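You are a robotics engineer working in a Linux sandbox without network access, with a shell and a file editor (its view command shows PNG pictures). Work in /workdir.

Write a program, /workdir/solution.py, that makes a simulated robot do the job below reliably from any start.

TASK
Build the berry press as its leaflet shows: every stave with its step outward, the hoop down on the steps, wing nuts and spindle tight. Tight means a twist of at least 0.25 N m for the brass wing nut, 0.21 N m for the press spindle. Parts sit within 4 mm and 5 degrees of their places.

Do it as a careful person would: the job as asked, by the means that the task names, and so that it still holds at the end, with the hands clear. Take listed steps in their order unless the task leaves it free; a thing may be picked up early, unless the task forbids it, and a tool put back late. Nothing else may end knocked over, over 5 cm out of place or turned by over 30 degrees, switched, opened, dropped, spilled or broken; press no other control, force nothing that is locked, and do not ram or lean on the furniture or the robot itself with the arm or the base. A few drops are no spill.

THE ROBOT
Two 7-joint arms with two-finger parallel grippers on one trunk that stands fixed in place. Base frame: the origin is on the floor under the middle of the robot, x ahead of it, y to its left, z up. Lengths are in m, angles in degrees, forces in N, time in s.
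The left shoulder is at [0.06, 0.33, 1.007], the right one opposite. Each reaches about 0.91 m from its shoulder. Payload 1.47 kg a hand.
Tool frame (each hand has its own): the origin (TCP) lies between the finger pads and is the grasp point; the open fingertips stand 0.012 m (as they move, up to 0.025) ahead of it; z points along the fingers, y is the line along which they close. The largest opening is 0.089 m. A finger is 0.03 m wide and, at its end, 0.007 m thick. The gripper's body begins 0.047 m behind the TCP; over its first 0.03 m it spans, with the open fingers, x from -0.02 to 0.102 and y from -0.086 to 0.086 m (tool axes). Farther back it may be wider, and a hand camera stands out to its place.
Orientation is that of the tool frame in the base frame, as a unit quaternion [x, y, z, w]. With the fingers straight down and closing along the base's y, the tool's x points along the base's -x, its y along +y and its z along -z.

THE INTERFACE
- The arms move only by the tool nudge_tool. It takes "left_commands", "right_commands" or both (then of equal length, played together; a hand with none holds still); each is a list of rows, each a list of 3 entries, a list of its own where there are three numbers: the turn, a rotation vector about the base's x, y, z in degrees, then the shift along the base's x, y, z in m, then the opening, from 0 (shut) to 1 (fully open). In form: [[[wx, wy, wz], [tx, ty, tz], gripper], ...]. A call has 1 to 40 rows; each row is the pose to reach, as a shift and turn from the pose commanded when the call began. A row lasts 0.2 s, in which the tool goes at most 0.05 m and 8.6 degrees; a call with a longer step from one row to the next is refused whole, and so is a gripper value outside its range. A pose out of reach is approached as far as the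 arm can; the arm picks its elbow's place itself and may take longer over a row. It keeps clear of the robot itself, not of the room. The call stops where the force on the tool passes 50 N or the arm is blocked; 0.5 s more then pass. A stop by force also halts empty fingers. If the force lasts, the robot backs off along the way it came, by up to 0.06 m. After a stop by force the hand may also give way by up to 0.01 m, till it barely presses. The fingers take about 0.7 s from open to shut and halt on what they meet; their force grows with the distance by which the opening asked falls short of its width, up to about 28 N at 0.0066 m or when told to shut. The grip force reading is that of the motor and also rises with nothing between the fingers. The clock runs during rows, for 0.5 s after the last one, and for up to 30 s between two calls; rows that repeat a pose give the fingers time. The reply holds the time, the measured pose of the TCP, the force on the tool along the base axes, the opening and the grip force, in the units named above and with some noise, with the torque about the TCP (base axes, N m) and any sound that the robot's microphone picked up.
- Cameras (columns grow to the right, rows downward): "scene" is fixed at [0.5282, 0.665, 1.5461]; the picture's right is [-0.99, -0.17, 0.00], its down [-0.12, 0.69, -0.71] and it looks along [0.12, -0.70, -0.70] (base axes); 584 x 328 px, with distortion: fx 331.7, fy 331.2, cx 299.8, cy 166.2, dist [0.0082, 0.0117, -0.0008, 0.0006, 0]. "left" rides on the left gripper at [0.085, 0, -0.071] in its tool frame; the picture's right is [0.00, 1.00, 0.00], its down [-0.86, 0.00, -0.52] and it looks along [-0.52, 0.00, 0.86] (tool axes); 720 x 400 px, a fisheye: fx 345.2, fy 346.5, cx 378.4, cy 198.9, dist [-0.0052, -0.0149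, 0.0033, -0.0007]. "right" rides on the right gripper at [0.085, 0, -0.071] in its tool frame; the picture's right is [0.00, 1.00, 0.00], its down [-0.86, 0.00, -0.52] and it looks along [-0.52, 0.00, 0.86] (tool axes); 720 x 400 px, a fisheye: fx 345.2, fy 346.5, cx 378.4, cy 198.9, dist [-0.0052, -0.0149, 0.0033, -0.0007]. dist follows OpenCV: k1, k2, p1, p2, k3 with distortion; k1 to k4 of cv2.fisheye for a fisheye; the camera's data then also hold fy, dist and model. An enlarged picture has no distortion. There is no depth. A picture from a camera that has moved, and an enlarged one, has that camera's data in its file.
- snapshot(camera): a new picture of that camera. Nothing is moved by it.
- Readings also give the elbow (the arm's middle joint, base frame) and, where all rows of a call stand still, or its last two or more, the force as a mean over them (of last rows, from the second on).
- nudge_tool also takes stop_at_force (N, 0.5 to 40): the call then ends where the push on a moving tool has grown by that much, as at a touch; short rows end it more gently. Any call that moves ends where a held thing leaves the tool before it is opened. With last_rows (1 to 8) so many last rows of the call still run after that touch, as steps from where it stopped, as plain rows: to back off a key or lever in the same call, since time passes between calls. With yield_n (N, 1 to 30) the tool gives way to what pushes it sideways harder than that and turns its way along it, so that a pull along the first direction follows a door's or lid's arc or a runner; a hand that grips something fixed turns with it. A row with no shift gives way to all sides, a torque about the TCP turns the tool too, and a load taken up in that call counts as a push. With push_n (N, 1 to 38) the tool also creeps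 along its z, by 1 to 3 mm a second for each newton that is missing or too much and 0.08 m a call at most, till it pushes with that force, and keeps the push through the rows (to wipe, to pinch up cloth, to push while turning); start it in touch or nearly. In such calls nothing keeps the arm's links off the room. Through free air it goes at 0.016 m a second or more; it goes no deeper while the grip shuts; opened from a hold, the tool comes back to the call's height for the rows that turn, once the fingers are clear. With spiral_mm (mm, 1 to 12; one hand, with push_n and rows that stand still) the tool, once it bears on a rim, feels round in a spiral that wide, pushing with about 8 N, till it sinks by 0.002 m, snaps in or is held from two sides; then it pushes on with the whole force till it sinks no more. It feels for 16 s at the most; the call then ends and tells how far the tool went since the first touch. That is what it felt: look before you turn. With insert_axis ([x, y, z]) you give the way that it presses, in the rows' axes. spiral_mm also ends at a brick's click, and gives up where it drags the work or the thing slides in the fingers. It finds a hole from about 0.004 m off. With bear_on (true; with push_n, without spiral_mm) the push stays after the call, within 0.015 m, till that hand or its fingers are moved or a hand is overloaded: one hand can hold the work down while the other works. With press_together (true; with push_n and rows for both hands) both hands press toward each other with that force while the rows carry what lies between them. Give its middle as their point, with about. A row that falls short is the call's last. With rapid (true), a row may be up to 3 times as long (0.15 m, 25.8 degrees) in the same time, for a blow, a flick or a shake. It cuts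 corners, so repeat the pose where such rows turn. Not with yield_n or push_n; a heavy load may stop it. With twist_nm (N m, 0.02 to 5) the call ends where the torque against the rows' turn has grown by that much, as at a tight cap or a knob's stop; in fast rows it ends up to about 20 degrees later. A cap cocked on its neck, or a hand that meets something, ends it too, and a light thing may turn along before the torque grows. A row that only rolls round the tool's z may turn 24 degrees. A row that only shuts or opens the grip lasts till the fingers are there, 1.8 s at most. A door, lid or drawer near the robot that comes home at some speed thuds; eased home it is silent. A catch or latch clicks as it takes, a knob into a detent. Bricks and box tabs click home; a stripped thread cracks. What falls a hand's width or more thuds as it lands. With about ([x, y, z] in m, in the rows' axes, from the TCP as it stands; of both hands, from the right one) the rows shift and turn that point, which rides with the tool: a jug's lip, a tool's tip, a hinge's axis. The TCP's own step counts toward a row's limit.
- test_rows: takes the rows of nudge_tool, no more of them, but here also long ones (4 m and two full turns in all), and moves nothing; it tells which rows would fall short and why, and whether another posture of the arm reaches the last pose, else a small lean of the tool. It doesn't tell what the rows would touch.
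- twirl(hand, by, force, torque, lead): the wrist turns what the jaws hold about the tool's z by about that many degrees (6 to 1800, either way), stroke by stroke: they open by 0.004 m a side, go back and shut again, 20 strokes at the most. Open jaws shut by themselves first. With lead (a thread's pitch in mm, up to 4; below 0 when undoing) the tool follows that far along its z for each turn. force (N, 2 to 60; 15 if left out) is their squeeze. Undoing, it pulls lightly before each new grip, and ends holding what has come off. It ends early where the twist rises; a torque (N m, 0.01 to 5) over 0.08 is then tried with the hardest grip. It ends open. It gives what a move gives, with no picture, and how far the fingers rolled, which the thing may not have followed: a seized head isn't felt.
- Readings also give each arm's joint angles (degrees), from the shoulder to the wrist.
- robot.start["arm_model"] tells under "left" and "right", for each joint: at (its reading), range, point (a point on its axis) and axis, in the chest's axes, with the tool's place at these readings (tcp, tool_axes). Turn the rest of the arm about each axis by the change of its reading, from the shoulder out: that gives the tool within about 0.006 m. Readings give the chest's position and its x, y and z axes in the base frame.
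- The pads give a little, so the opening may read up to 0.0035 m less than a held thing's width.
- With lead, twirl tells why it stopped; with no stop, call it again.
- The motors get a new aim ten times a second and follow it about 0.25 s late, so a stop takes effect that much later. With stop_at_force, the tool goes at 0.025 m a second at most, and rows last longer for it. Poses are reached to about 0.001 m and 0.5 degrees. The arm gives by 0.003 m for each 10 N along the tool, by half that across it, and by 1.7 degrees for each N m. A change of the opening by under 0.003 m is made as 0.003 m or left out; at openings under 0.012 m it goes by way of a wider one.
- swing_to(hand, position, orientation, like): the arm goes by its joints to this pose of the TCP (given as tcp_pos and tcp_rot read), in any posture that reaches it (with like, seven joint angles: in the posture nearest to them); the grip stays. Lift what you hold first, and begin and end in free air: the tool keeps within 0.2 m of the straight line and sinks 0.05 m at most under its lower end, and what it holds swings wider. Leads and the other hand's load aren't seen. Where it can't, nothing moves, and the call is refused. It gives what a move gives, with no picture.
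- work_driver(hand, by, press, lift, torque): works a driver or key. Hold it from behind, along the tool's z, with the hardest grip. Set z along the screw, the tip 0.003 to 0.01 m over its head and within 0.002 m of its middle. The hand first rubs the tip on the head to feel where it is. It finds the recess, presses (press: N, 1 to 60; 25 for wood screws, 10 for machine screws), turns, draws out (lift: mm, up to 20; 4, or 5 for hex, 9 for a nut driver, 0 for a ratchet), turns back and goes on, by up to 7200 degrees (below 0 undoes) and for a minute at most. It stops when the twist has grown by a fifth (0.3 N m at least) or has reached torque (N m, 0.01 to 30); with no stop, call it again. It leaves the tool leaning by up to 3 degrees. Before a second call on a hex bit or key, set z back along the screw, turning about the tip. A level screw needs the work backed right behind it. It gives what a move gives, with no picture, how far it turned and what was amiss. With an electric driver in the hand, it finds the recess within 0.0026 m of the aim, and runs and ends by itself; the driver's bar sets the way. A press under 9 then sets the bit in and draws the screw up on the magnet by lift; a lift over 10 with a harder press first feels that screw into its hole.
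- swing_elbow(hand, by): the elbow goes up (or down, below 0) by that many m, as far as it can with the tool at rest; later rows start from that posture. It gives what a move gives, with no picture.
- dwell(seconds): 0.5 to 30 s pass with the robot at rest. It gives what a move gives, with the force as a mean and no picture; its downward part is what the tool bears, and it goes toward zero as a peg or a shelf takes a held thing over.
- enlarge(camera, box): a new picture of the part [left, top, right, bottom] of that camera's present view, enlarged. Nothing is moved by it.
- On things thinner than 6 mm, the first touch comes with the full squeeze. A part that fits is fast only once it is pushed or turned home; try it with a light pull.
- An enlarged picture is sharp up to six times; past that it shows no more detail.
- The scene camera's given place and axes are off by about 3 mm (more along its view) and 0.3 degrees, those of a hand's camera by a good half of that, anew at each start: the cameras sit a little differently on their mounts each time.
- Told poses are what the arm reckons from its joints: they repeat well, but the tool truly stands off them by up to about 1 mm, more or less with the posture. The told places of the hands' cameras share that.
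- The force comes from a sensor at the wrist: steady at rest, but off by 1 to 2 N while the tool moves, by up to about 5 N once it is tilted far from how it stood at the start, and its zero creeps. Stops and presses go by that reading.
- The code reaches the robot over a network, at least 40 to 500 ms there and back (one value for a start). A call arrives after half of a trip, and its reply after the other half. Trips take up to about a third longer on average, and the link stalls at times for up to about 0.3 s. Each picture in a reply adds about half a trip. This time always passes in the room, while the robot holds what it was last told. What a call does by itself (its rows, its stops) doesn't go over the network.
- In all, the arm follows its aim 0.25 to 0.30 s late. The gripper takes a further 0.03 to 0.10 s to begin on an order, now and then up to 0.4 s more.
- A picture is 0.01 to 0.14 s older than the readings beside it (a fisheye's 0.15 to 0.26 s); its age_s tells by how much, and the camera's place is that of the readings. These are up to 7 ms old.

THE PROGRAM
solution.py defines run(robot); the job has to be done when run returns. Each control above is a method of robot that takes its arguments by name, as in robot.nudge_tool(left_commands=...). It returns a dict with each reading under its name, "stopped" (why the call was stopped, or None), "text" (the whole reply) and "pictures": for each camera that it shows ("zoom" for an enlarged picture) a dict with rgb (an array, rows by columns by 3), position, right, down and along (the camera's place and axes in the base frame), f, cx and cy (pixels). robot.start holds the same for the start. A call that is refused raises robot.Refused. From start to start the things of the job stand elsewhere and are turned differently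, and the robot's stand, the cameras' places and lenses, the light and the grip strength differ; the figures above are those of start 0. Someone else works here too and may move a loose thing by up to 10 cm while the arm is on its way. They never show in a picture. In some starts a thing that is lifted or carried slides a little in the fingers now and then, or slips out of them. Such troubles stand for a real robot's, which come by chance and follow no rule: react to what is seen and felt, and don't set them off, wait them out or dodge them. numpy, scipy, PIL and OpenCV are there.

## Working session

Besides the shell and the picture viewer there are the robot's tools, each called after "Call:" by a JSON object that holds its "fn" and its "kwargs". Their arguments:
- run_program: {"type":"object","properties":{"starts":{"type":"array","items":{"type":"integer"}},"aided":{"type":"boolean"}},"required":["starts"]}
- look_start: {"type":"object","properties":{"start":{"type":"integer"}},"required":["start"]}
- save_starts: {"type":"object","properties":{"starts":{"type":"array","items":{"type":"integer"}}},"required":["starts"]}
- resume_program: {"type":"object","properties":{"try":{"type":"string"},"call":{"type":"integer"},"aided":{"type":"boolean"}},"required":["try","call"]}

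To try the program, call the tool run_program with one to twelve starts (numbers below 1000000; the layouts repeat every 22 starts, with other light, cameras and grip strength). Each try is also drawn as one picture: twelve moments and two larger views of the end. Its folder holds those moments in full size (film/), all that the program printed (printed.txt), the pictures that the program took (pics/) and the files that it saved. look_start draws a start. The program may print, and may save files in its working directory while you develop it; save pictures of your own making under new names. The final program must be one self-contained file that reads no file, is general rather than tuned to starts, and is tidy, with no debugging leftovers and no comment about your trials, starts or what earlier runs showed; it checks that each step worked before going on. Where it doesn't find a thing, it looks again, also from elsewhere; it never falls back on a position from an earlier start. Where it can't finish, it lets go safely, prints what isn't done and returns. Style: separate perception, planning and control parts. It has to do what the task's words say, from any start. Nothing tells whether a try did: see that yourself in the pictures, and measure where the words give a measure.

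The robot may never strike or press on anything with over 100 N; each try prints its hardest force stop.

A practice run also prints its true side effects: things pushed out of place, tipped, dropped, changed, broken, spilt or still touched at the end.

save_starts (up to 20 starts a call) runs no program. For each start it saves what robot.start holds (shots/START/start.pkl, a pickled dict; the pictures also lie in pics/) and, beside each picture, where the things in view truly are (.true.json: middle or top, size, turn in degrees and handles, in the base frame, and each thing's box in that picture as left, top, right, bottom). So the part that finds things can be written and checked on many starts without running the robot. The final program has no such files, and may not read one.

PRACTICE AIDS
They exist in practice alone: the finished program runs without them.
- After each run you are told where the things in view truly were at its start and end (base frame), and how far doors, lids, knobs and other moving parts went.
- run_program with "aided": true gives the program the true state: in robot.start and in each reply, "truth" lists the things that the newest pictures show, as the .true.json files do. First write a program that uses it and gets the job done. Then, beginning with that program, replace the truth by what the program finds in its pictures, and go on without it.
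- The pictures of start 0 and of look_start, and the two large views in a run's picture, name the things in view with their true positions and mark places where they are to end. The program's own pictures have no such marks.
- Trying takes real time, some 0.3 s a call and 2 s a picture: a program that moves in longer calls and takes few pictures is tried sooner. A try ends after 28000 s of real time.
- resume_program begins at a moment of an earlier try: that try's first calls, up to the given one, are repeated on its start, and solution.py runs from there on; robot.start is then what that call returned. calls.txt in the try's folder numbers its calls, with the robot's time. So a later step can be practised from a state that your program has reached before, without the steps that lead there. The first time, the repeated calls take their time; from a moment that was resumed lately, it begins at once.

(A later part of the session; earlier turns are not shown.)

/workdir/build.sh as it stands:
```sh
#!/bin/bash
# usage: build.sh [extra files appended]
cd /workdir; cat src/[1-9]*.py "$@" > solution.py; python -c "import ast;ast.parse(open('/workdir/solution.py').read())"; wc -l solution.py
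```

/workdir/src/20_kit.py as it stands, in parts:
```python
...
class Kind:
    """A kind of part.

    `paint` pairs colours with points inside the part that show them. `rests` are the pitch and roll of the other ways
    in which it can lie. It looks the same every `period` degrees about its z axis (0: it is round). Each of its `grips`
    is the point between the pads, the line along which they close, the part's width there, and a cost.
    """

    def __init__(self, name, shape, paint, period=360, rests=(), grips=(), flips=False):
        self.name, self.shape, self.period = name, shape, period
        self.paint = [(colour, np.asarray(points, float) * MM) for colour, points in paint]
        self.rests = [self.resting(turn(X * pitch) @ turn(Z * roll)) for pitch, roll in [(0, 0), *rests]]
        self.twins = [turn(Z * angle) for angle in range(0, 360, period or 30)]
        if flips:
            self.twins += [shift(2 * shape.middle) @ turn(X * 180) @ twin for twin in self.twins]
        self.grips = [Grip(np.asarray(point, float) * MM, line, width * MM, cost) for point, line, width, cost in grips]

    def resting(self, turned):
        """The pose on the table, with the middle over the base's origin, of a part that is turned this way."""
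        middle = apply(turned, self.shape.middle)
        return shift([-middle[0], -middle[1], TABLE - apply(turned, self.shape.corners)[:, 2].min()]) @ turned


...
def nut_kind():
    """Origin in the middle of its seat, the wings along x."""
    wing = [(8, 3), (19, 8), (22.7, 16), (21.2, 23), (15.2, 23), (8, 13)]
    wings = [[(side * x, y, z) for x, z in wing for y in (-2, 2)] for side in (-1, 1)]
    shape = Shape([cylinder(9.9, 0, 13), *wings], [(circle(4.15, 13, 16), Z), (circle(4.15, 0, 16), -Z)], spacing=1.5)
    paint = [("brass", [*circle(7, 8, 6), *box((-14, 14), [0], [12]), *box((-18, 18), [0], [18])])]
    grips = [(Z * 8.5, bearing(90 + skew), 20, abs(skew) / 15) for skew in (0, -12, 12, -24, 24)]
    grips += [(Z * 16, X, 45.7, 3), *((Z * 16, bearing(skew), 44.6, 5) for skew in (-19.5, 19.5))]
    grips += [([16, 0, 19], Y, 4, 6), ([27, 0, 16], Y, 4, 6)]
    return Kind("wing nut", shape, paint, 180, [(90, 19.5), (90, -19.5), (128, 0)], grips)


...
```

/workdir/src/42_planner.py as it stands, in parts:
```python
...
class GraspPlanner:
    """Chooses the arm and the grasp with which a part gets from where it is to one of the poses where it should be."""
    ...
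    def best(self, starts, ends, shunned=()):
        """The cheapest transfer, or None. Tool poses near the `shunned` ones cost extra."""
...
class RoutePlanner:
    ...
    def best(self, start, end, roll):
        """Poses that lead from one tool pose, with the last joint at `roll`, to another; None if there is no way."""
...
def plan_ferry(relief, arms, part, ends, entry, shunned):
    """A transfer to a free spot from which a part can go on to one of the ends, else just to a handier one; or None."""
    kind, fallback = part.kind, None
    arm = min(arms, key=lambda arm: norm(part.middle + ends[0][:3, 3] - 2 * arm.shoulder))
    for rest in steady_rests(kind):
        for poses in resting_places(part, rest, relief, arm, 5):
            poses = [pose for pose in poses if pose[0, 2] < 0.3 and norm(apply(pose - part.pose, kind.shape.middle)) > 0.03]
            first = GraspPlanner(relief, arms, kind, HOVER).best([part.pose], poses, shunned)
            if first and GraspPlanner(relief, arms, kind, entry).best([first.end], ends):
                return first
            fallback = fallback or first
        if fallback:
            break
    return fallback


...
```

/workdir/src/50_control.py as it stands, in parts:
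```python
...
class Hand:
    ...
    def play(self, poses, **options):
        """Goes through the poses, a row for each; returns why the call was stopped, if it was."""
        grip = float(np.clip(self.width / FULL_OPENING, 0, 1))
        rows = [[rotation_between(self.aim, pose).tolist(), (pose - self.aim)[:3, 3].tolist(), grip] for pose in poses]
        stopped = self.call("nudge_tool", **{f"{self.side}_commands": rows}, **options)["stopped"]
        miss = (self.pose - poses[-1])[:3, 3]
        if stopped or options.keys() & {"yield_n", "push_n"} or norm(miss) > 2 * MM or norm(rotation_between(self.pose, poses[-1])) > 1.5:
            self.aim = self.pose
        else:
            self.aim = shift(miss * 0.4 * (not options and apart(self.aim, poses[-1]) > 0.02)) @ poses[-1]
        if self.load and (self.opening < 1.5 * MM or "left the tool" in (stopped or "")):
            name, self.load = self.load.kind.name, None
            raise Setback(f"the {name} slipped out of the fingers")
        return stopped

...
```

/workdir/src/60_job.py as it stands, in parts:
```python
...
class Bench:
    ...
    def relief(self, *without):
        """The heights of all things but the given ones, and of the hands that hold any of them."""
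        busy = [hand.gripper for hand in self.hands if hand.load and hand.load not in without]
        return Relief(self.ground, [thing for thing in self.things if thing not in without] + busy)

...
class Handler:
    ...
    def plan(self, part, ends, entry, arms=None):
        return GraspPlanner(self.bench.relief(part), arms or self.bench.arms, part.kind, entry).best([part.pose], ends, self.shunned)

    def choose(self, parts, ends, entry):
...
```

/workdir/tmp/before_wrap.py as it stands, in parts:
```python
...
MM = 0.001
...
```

```bash
cd /workdir && cat dev/lg.sh; dev/lg.sh 036_start286 332 378 | cut -c1-190 | grep -v "align\|register\| look "
```

```text
#!/bin/bash
# lg.sh RUN from to
f=$(ls -d /workdir/runs/$1*|head -1)/log.txt
awk -v a=$2 -v b=${3:-99999} '/^#/{n=substr($1,2)+0} n>=a&&n<=b' $f | grep -v "^#[0-9]* look" | sed "s/ nudge//; s/{'stop_at_force': \([0-9.]*\)}/g\1/; s/the force on the tool changed by as much as w/TOUCH/" | if [ -z "$M" ]; then sed 's/ M [-0-9. ]*w/ w/'; else cat; fi | cut -c1-${W:-165}
#332 t811 l 13 g10 (606.6 -22.4 959.5 y-61.6 t0.4) F -0.1 -0.2 -0.5 w45.6 j7 -25  
    seated beam (606.2 -22.7 869.2 y118.6 t0.5) moved -0.1 0.4 -0.1 rot 0.4 -0.7 0.2 score 0.89 0.91 0.87 
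== SAVE 334 install beam real 992 cpu 90
#335 t821 l 19  (499.7 420.0 1060.1 y13.1 t38.3) F 0.4 -0.3 0.0 w45.6 j7 -34  
#336 t827 r 24  (899.1 -335.7 827.1 y-12.7 t37.7) F -0.6 0.1 -0.7 w60.0 j7 12  
    refit wing nut (907.7 -336.7 740.0 y57.4 t0.0) moved -0.1 0.7 0.1 rot 0.0 0.0 -0.2 score 0.98  
#338 t829 r 2  (899.7 -334.5 827.1 y-12.7 t37.7) F -0.8 0.2 -0.8 w60.0 j7 12  
#339 t833 r 14 g7 (899.3 -334.3 767.8 y-12.7 t37.7) F -0.3 0.1 -0.3 w60.0 j7 13  
#340 t835 r 2  (899.7 -334.4 768.1 y-12.9 t37.8) F -0.4 -0.2 1.3 w44.4 j7 14  
#341 t837 r 6  (899.4 -334.9 807.6 y-13.1 t37.7) F -0.5 0.2 -1.2 w44.4 j7 11  
#342 t843 r 26  (552.8 68.6 964.2 y87.6 t37.9) F -1.0 0.5 -0.8 w44.4 j7 -83  
    held wing nut (553.4 77.1 935.8 y-22.1 t0.4) moved 0.1 0.1 -0.3 rot -0.2 -0.1 -0.0 score 0.94 0.96 0.92 
#345 t846 r 2  (553.1 67.4 964.1 y88.2 t37.8) F -1.0 0.5 -0.5 w44.4 j7 -83  
#346 t850 r 12 g5 (552.7 67.4 924.7 y88.2 t37.9) F -1.2 -1.4 0.1 w18.9 j7 -87  the held thing left the tool; the commanded p
!! PRINT 346 Setback: the wing nut slipped out of the fingers.
#347 t851 r 23  (553.2 68.3 1025.6 y88.3 t37.9) F -1.1 0.2 -0.4 w0.0 j7 -77  the held thing left the tool; the commanded p
!! PRINT 347 Setback: the hand was held up on its way.
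#348 t856 r 20  (771.3 -277.6 1055.1 y0.1 t31.0) F -1.0 0.3 -0.7 w88.7 j7 2  
#350 t860 r 9  (847.9 -400.0 1055.4 y0.1 t30.9) F -0.8 0.1 -0.7 w88.7 j7 -10  
    TRACK wing nut * (907.8 -337.5 739.9 y57.6 t0.0) moved 0.0 0.0 0.0 like 0.00 
#352 t876 r 14  (500.0 -419.8 1060.2 y-13.3 t38.2) F -0.8 0.5 -0.5 w88.7 j7 -35  
#353 t879 l 10  (653.8 360.2 1055.2 y-0.2 t30.9) F -0.1 -0.4 -0.1 w88.7 j7 -6  
#355 t883 l 10  (521.1 270.1 1050.7 y-0.1 t40.0) F 0.0 -0.2 -0.6 w88.7 j7 12  
#357 t886 l 10  (654.0 150.4 1055.5 y0.0 t31.1) F -0.2 -0.1 -0.2 w88.7 j7 32  
#359 t890 l 10  (520.4 50.1 1050.9 y-0.1 t39.8) F 0.0 -0.1 0.2 w88.7 j7 59  
#361 t894 l 15  (499.6 419.5 1060.4 y13.2 t38.4) F 0.0 -0.1 0.1 w88.7 j7 -24  
#362 t897 r 10  (520.4 -439.9 1050.9 y-0.3 t39.7) F -0.8 0.2 -0.8 w88.7 j7 -33  
#364 t900 r 9  (654.2 -360.3 1055.3 y-0.1 t30.9) F -0.9 0.1 -0.6 w88.7 j7 -4  
#366 t904 r 10  (519.8 -219.9 1051.2 y0.2 t39.9) F -0.8 0.1 -0.6 w88.7 j7 14  
#368 t908 r 10  (653.4 -120.0 1055.3 y0.2 t31.2) F -0.9 -0.1 -0.7 w88.7 j7 40  
    TRACK wing nut * (545.4 72.8 893.7 y109.8 t0.0) moved -362.4 410.2 153.8 like 0.66 
#370 t942 r 14  (499.8 -420.1 1060.3 y-13.0 t38.3) F -1.0 0.3 -0.3 w88.7 j7 -39  
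#371 t946 l 15  (545.1 73.0 983.7 y19.8 t0.1) F -0.3 0.2 -0.3 w59.7 j7 47  
    refit wing nut (542.6 71.7 893.9 y110.0 t0.0) moved -2.8 -1.1 0.2 rot 0.0 -0.0 0.1 score 0.94  
#373 t948 l 2  (542.7 72.0 984.3 y19.8 t0.2) F -0.2 0.2 0.0 w59.7 j7 47  
#374 t951 l 14 g7 (542.5 71.3 924.2 y19.8 t0.2) F -0.2 -0.1 -0.3 w59.7 j7 46  
#375 t953 l 2  (542.4 71.8 924.6 y19.8 t0.1) F -0.2 0.1 -0.3 w45.6 j7 46  
#376 t956 l 6  (542.8 71.6 965.8 y19.9 t0.2) F -0.1 -0.2 -0.1 w0.0 j7 46  the held thing left the tool; the commanded p
!! PRINT 376 Setback: the wing nut slipped out of the fingers.
#377 t960 l 14  (449.3 11.8 1049.9 y-0.2 t44.8) F -0.4 0.1 0.2 w88.7 j7 80  
```

View /workdir/tmp/m.png

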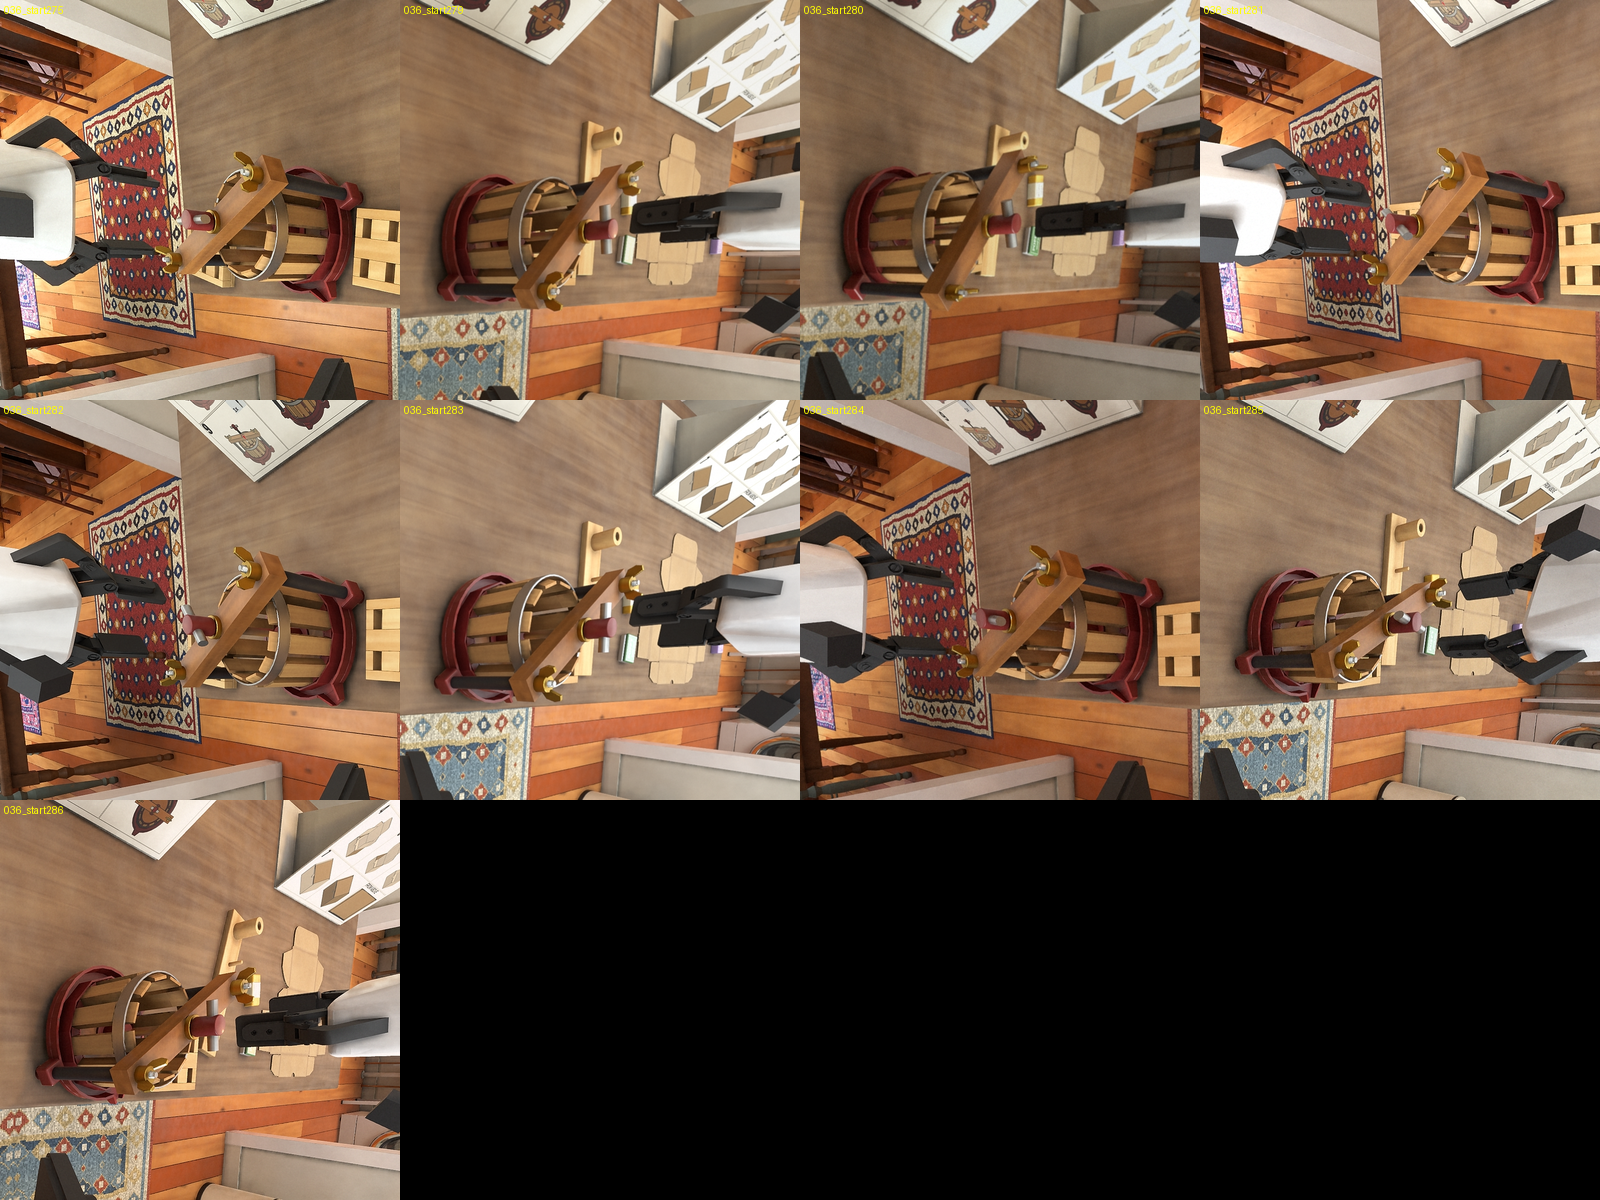

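```bash
cd /workdir && for f in runs/0{2,3}*/log.txt; do awk -v f=${f:5:12} '/^#.* nudge /{match($0,/ w[0-9.]+/); w=substr($0,RSTART+2,RLENGTH-2); if(p&&$4==side){printf "%s %s w%s -> %s%s; ", f,n,pw,w,($0~/left the tool/?" LEFT":""); p=0} if($0~/left the tool/ && w+0>1.5){p=1;pw=w;n=$1;side=$4}}' $f; done; echo; cat runs/0{2,3}*/log.txt | grep -c "left the tool"; dev/lg.sh 036_start286 425 492 | cut -c1-150 | grep -v "align\|register\| look \| [lr] 2 "
```

```text
025_start101 #479 w20.1 -> 20.1; 030_start134 #487 w20.3 -> 20.3; 031_start170 #425 w22.9 -> 88.7; 033_start187 #511 w18.9 -> 23.7; 033_start191 #459 w18.6 -> 88.9; 033_start220 #417 w18.0 -> 88.8; 033_start242 #423 w18.9 -> 88.8; 036_start286 #346 w18.9 -> 0.0 LEFT; 
37
#425 t1078 l 1  (541.6 78.2 919.9 y115.0 t0.1) F -0.6 0.1 -0.5 w18.9 j7 137  
#427 t1082 l 5  (541.4 78.1 969.9 y113.9 t0.4) F -0.4 0.0 -0.6 w55.9 j7 137  
    seated wing nut (542.1 78.6 891.1 y138.5 t0.0) moved 0.1 -0.2 -8.5 rot -0.0 -0.1 29.4 score 0.81 0.87 0.73 
== SAVE 429 tighten wing nut 1 real 1358 cpu 160
#430 t1092 l 24  (499.8 420.0 1059.6 y13.5 t38.3) F -0.1 0.2 0.0 w55.9 j7 -1  
#431 t1098 r 22  (511.2 -406.7 854.0 y70.7 t0.2) F -0.5 0.3 -0.3 w59.7 j7 -79  
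#433 t1100 r 7  (577.5 -429.6 824.4 y70.7 t0.2) F -0.3 0.5 -0.3 w59.7 j7 -77  
    refit wing nut (584.6 -409.7 749.9 y-19.2 t90.0) moved 0.3 0.3 -0.0 rot -0.0 0.0 0.1 score 0.93 0.93 0.94 
#436 t1108 r 14 g7 (577.4 -429.1 764.2 y70.7 t0.2) F -0.4 0.4 0.0 w59.7 j7 -75  
#438 t1112 r 6  (577.4 -429.1 804.3 y70.7 t0.0) F -0.5 0.4 -0.8 w44.4 j7 -76  
#439 t1120 r 35  (655.0 -129.3 957.2 y45.1 t89.9) F -0.8 0.8 -0.1 w44.4 j7 48  
    held wing nut (655.2 -113.0 936.8 y-19.3 t0.5) moved 0.2 1.4 0.3 rot 0.4 -0.0 -0.0 score 0.84 0.94 0.74 
#443 t1128 r 12 g5 (655.2 -130.7 932.0 y180.0 t90.0) F -0.9 0.5 0.2 w22.8 j7 46  TOUCH
#444 t1139 r 3 {'push_n': 8, 'spiral_mm': 4} (652.1 -139.9 929.5 y-25.6 t89.8) F -0.6 0.8 1.4 w4.1 j7 46  it sank and bears again, or is held from two
   TEXT the right tool went since the first touch: [-0.0032, -0.0097, -0.0059]
#446 t1142 r 5 g5 (652.1 -139.9 929.5 y-25.6 t89.8) F -0.3 1.0 0.6 w4.1 j7 46  TOUCH
#447 t1153 r 3 {'push_n': 8, 'spiral_mm': 4} (655.9 -150.7 907.1 y-61.7 t89.8) F -0.5 0.1 0.9 w3.6 j7 47  it sank and bears again, or is held from two
   TEXT the right tool went since the first touch: [0.004, -0.0105, -0.0225]
    held wing nut (638.2 -148.4 867.2 y-14.8 t15.9) moved -17.2 -10.7 -19.9 rot -16.0 -1.1 0.6 score 0.43 0.40 0.48 
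#450 t1159 r 8  (656.0 -150.7 957.0 y-69.9 t89.8) F -0.9 0.7 -0.4 w3.6 j7 50  
#451 t1162 r 8  (673.3 -128.9 973.1 y90.6 t74.4) F -0.6 0.7 0.0 w3.6 j7 46  
    held wing nut (658.2 -112.6 933.4 y-44.3 t1.7) moved 2.6 1.7 -2.4 rot 1.6 0.5 -24.9 score 0.39 0.36 0.42 
#454 t1169 r 13  (661.1 -135.6 976.7 y114.7 t76.1) F -0.7 0.7 -0.1 w3.6 j7 70  
    held wing nut (691.1 -168.3 956.9 y5.9 t68.4) moved 45.3 -30.5 13.2 rot -62.2 -28.7 1.0 score 0.57 0.51 0.65 
#457 t1179 r 24  (644.5 -122.0 1207.6 y114.3 t7.8) F -0.1 0.5 -0.6 w3.6 j7 65  
#458 t1180 r 3 g7 (644.7 -122.3 1199.1 y114.3 t7.8) F -0.1 0.6 -0.6 w3.6 j7 64  
    held wing nut (670.9 -151.9 1174.7 y-6.1 t50.4) moved 11.8 -29.4 18.0 rot -46.1 -20.1 0.9 score 0.72 0.00 0.00 
!! PRINT 460 Setback: wing nut 2 did not go in.
#461 t1212 r 11 g15 (644.5 -122.3 1236.8 y114.3 t7.8) F -0.2 0.6 -0.7 w3.6 j7 65  
#462 t1214 swing r 0  (595.9 19.9 1146.2 y105.5 t53.4) F -0.4 0.7 0.3 w3.6 j7 52  
#463 t1215 swing r 0  (606.2 17.9 1022.8 y-8.9 t82.9) F -0.7 0.6 0.4 w3.6 j7 39  
#464 t1217 swing r 0  (674.0 -94.9 992.9 y-33.6 t48.3) F -0.7 0.7 -0.2 w3.6 j7 26  
#465 t1218 swing r 0  (735.8 -233.3 1106.1 y-32.2 t43.9) F -0.3 0.7 -0.5 w3.6 j7 14  
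#466 t1221 swing r 0  (722.0 -329.1 1303.0 y-0.2 t70.0) F 0.0 0.4 -0.8 w3.6 j7 0  
#467 t1224 swing r 0  (617.8 -330.6 1152.9 y-0.3 t14.9) F -0.3 0.3 -0.5 w3.6 j7 0  
#468 t1231 r 32  (561.9 -467.9 830.3 y-106.3 t87.0) F -0.3 0.0 -0.6 w3.6 j7 145  
    held wing nut (556.9 -440.3 863.5 y8.7 t60.0) moved -25.3 -0.1 52.7 rot 67.1 -18.7 -0.7 score 0.71  
#470 t1237 r 20  (584.0 -483.3 1055.7 y74.8 t23.2) F -0.3 0.2 -0.4 w3.6 j7 131  
#471 t1239 r 3 g7 (584.2 -483.0 1046.4 y74.8 t23.3) F -0.2 0.1 -0.3 w3.6 j7 132  
!! PRINT 472 Setback: the arm does not reach that far.
#473 t1256 r 39  (550.6 -447.1 828.8 y20.2 t0.2) F -0.5 0.1 -0.5 w3.6 j7 -36  
    held wing nut (581.3 -439.2 823.5 y173.6 t27.6) moved -3.0 7.7 6.0 rot 7.8 4.3 21.4 score 0.36  
#476 t1262 r 9  (555.4 -448.7 782.5 y-1.0 t9.2) F -0.7 0.0 -0.7 w3.6 j7 -6  
#478 t1265 r 11 g4 (555.3 -448.9 766.1 y-1.0 t9.1) F -0.7 -0.1 0.6 w3.6 j7 -6  TOUCH
#480 t1271 r 13 g10 (552.1 -439.6 824.9 y-1.0 t9.0) F -0.5 -0.1 -0.3 w58.8 j7 -4  
#481 t1275 r 15  (467.3 -389.6 1049.6 y-0.1 t43.6) F -0.3 0.1 -0.4 w88.7 j7 -4  
#483 t1278 r 10  (574.5 -520.0 1052.7 y0.2 t36.6) F -0.3 0.1 -0.3 w88.7 j7 -31  
    TRACK wing nut * (586.3 -456.5 740.0 y158.4 t0.0) moved 5.7 -6.7 -39.0 like 0.67 
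#485 t1293 r 16  (585.7 -457.3 828.0 y-21.6 t0.2) F -0.5 0.4 -0.1 w60.0 j7 -8  
    refit wing nut (586.3 -456.5 740.0 y146.4 t0.0) moved 0.0 0.0 0.0 rot 0.0 -0.0 -12.0 score 0.00  
!! PRINT 486 Setback: the wing nut is not where it was.
#487 t1297 r 16  (472.9 -396.0 1049.8 y-0.0 t43.2) F -0.4 0.1 -0.4 w88.7 j7 10  
#489 t1301 r 10  (579.7 -526.4 1052.4 y-0.2 t36.0) F -0.6 0.1 -0.4 w88.7 j7 -16  
    TRACK wing nut * (512.0 -418.2 740.0 y24.4 t0.0) moved -74.2 38.3 0.0 like 0.85 
#491 t1314 r 16  (511.4 -418.0 828.6 y24.5 t0.3) F -0.6 0.0 0.1 w60.0 j7 -53  
    refit wing nut (512.5 -417.7 740.0 y24.1 t0.0) moved 0.4 0.4 -0.0 rot -0.0 0.0 -0.3 score 0.99  
```

```bash
cd /workdir && cp -r src tmp/src_036 && python - <<'E'
def sub(p,a,b):
    p='src/'+p; s=open(p).read(); assert s.count(a)==1,(p,a,s.count(a)); open(p,'w').write(s.replace(a,b))
sub('50_control.py','''if self.load and (self.opening < 1.5 * MM or "left the tool" in (stopped or "")):''','''if self.load and self.opening < 1.5 * MM:''')
sub('20_kit.py','''the part's width there, and a cost.
''','''the part's width there, and a cost.
    The `frail` grips will do to move it about the table, but not to fit it.
''')
sub('20_kit.py',"rests=(), grips=(), flips=False):","rests=(), grips=(), frail=(), flips=False):")
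sub('20_kit.py','''for point, line, width, cost in grips]
''','''for point, line, width, cost in [*grips, *frail]]
        self.firm_grips = self.grips[:len(grips)]
''')
sub('20_kit.py',"    grips += [(Z * 16, X, 45.7, 3)","    frail = [(Z * 16, X, 45.7, 3)")
sub('20_kit.py',"    grips += [([16, 0, 19], Y, 4, 6)","    frail += [([16, 0, 19], Y, 4, 6)")
sub('20_kit.py',"(128, 0)], grips)","(128, 0)], grips, frail)")
sub('42_planner.py',"GraspPlanner(relief, arms, kind, entry).best([first.end], ends)","GraspPlanner(relief, arms, kind, entry, kind.firm_grips).best([first.end], ends)")
sub('60_job.py','''        return GraspPlanner(self.bench.relief(part), arms or self.bench.arms, part.kind, entry).best([part.pose], ends, self.shunned)
''','''        planner = GraspPlanner(self.bench.relief(part), arms or self.bench.arms, part.kind, entry, part.kind.firm_grips)
        return planner.best([part.pose], ends, self.shunned)
''')
E
grep -n "GraspPlanner(" src/*.py | cut -c1-170; (OMP_NUM_THREADS=1 timeout 570 python dev/dry.py 0 1 2 3 4 5 6 7 8 9 10 > tmp/a.txt 2>&1 &  OMP_NUM_THREADS=1 timeout 570 python dev/dry.py 15 11 12 13 14 16 17 18 19 20 21 > tmp/b.txt 2>&1; wait); cat tmp/a.txt tmp/b.txt | sed 's/ pan([^)]*) rod[0-9]*//; s/ pan:[^ ]*//g'
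```

```text
src/42_planner.py:291:                    transfer = GraspPlanner(self.relief, [arm], PAN, GraspPlanner.VIEWING, grips=[grip]).best([way[0]], [way[-1]])
src/42_planner.py:332:            first = GraspPlanner(relief, arms, kind, HOVER).best([part.pose], poses, shunned)
src/42_planner.py:333:            if first and GraspPlanner(relief, arms, kind, entry, kind.firm_grips).best([first.end], ends):
src/42_planner.py:349:    return GraspPlanner(relief, arms, part.kind, HOVER).best(
src/60_job.py:216:        planner = GraspPlanner(self.bench.relief(part), arms or self.bench.arms, part.kind, entry, part.kind.firm_grips)
src/60_job.py:306:        planner, grasp = GraspPlanner(relief, [hand.arm], kind, HOVER), hand.grasp._replace(tool=inverse(hand.hold))
L0 53s F-win:R9.1/38>38/r12,12/w44 F-win:R10.7/0>67/r12,12/w44 win:R6.2/25>0/r20,5 spi:R5.1/26>52/r8,5/w13
L1 58s F-win:R5.7/15>15/r5,20/w45 F-spi:R9.2/17>16/r12,20/w25 spi:R5.4/18>67/r20,8/w13
L2 38s win:R4.2/0>0/r3,5 win:R8.5/22>23/r3,5 spi:R6.0/11>75/r20,8/w13
L3 27s pla:R5.3/23>23/r20,3 win:R4.2/8>8/r3,5 spi:R7.4/5>83/r12,8/w13
L4 32s pla:R4.1/15>15/r20,5 spi:R6.2/26>60/r12,5/w13
L5 34s spi:R6.3/11>75/r12,8/w13
L6 36s sta:R4.1/7>8/r5,3 spi:R5.4/20>75/r20,8/w13
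L7 36s pla:R5.4/22>22/r20,3 win:R4.5/15>15/r5,5 spi:R4.4/13>68/r20,8/w13
L8 32s spi:R6.2/30>67/r20,8/w13
L9 43s sta:L4.6/15>15/r20,3 win:R5.1/8>7/r5,5 F-spi:R13.3/46>45/r5,20/w25 spi:R5.8/18>68/r20,8/w13
L10 35s win:R7.3/37>38/r12,5 spi:R6.0/11>75/r12,8/w13
L15 44s win:R12.9/16>98/r20,3 spi:R6.0/26>60/r20,5/w13
L11 38s F-spi:R11.0/29>45/r12,20/w25 spi:R5.8/18>68/r20,8/w13
L12 33s win:R4.0/7>7/r5,5 spi:R5.9/26>60/r20,5/w13
L13 33s spi:R7.4/48>38/r5,8/w13
L14 32s pla:R5.3/23>22/r20,3 spi:R6.0/26>60/r20,5/w13
L16 54s win:R6.4/30>30/r20,5 F-win:R6.4/8>8/r3,12/w45 spi:R5.7/11>75/r20,8/w13
L17 39s sta:R4.1/7>8/r5,5 hoo:L6.0/30>30/r20,2 win:R4.0/0>0/r5,5 spi:R6.1/10>75/r20,8/w13
L18 38s win:L4.5/0>0/r5,5 spi:R5.5/22>75/r20,8/w13
L19 31s pla:R5.3/23>23/r20,3 win:R4.6/15>15/r12,5 spi:R6.2/11>75/r20,8/w13
L20 33s pla:R4.8/15>15/r20,3 spi:R6.0/10>75/r20,8/w13
L21 32s win:R8.4/30>30/r5,5 spi:R7.1/5>83/r12,8/w13
```

```bash
cd /workdir
./build.sh dev/trace.py; cp -r src tmp/src_037
```

```text
2422 solution.py
```

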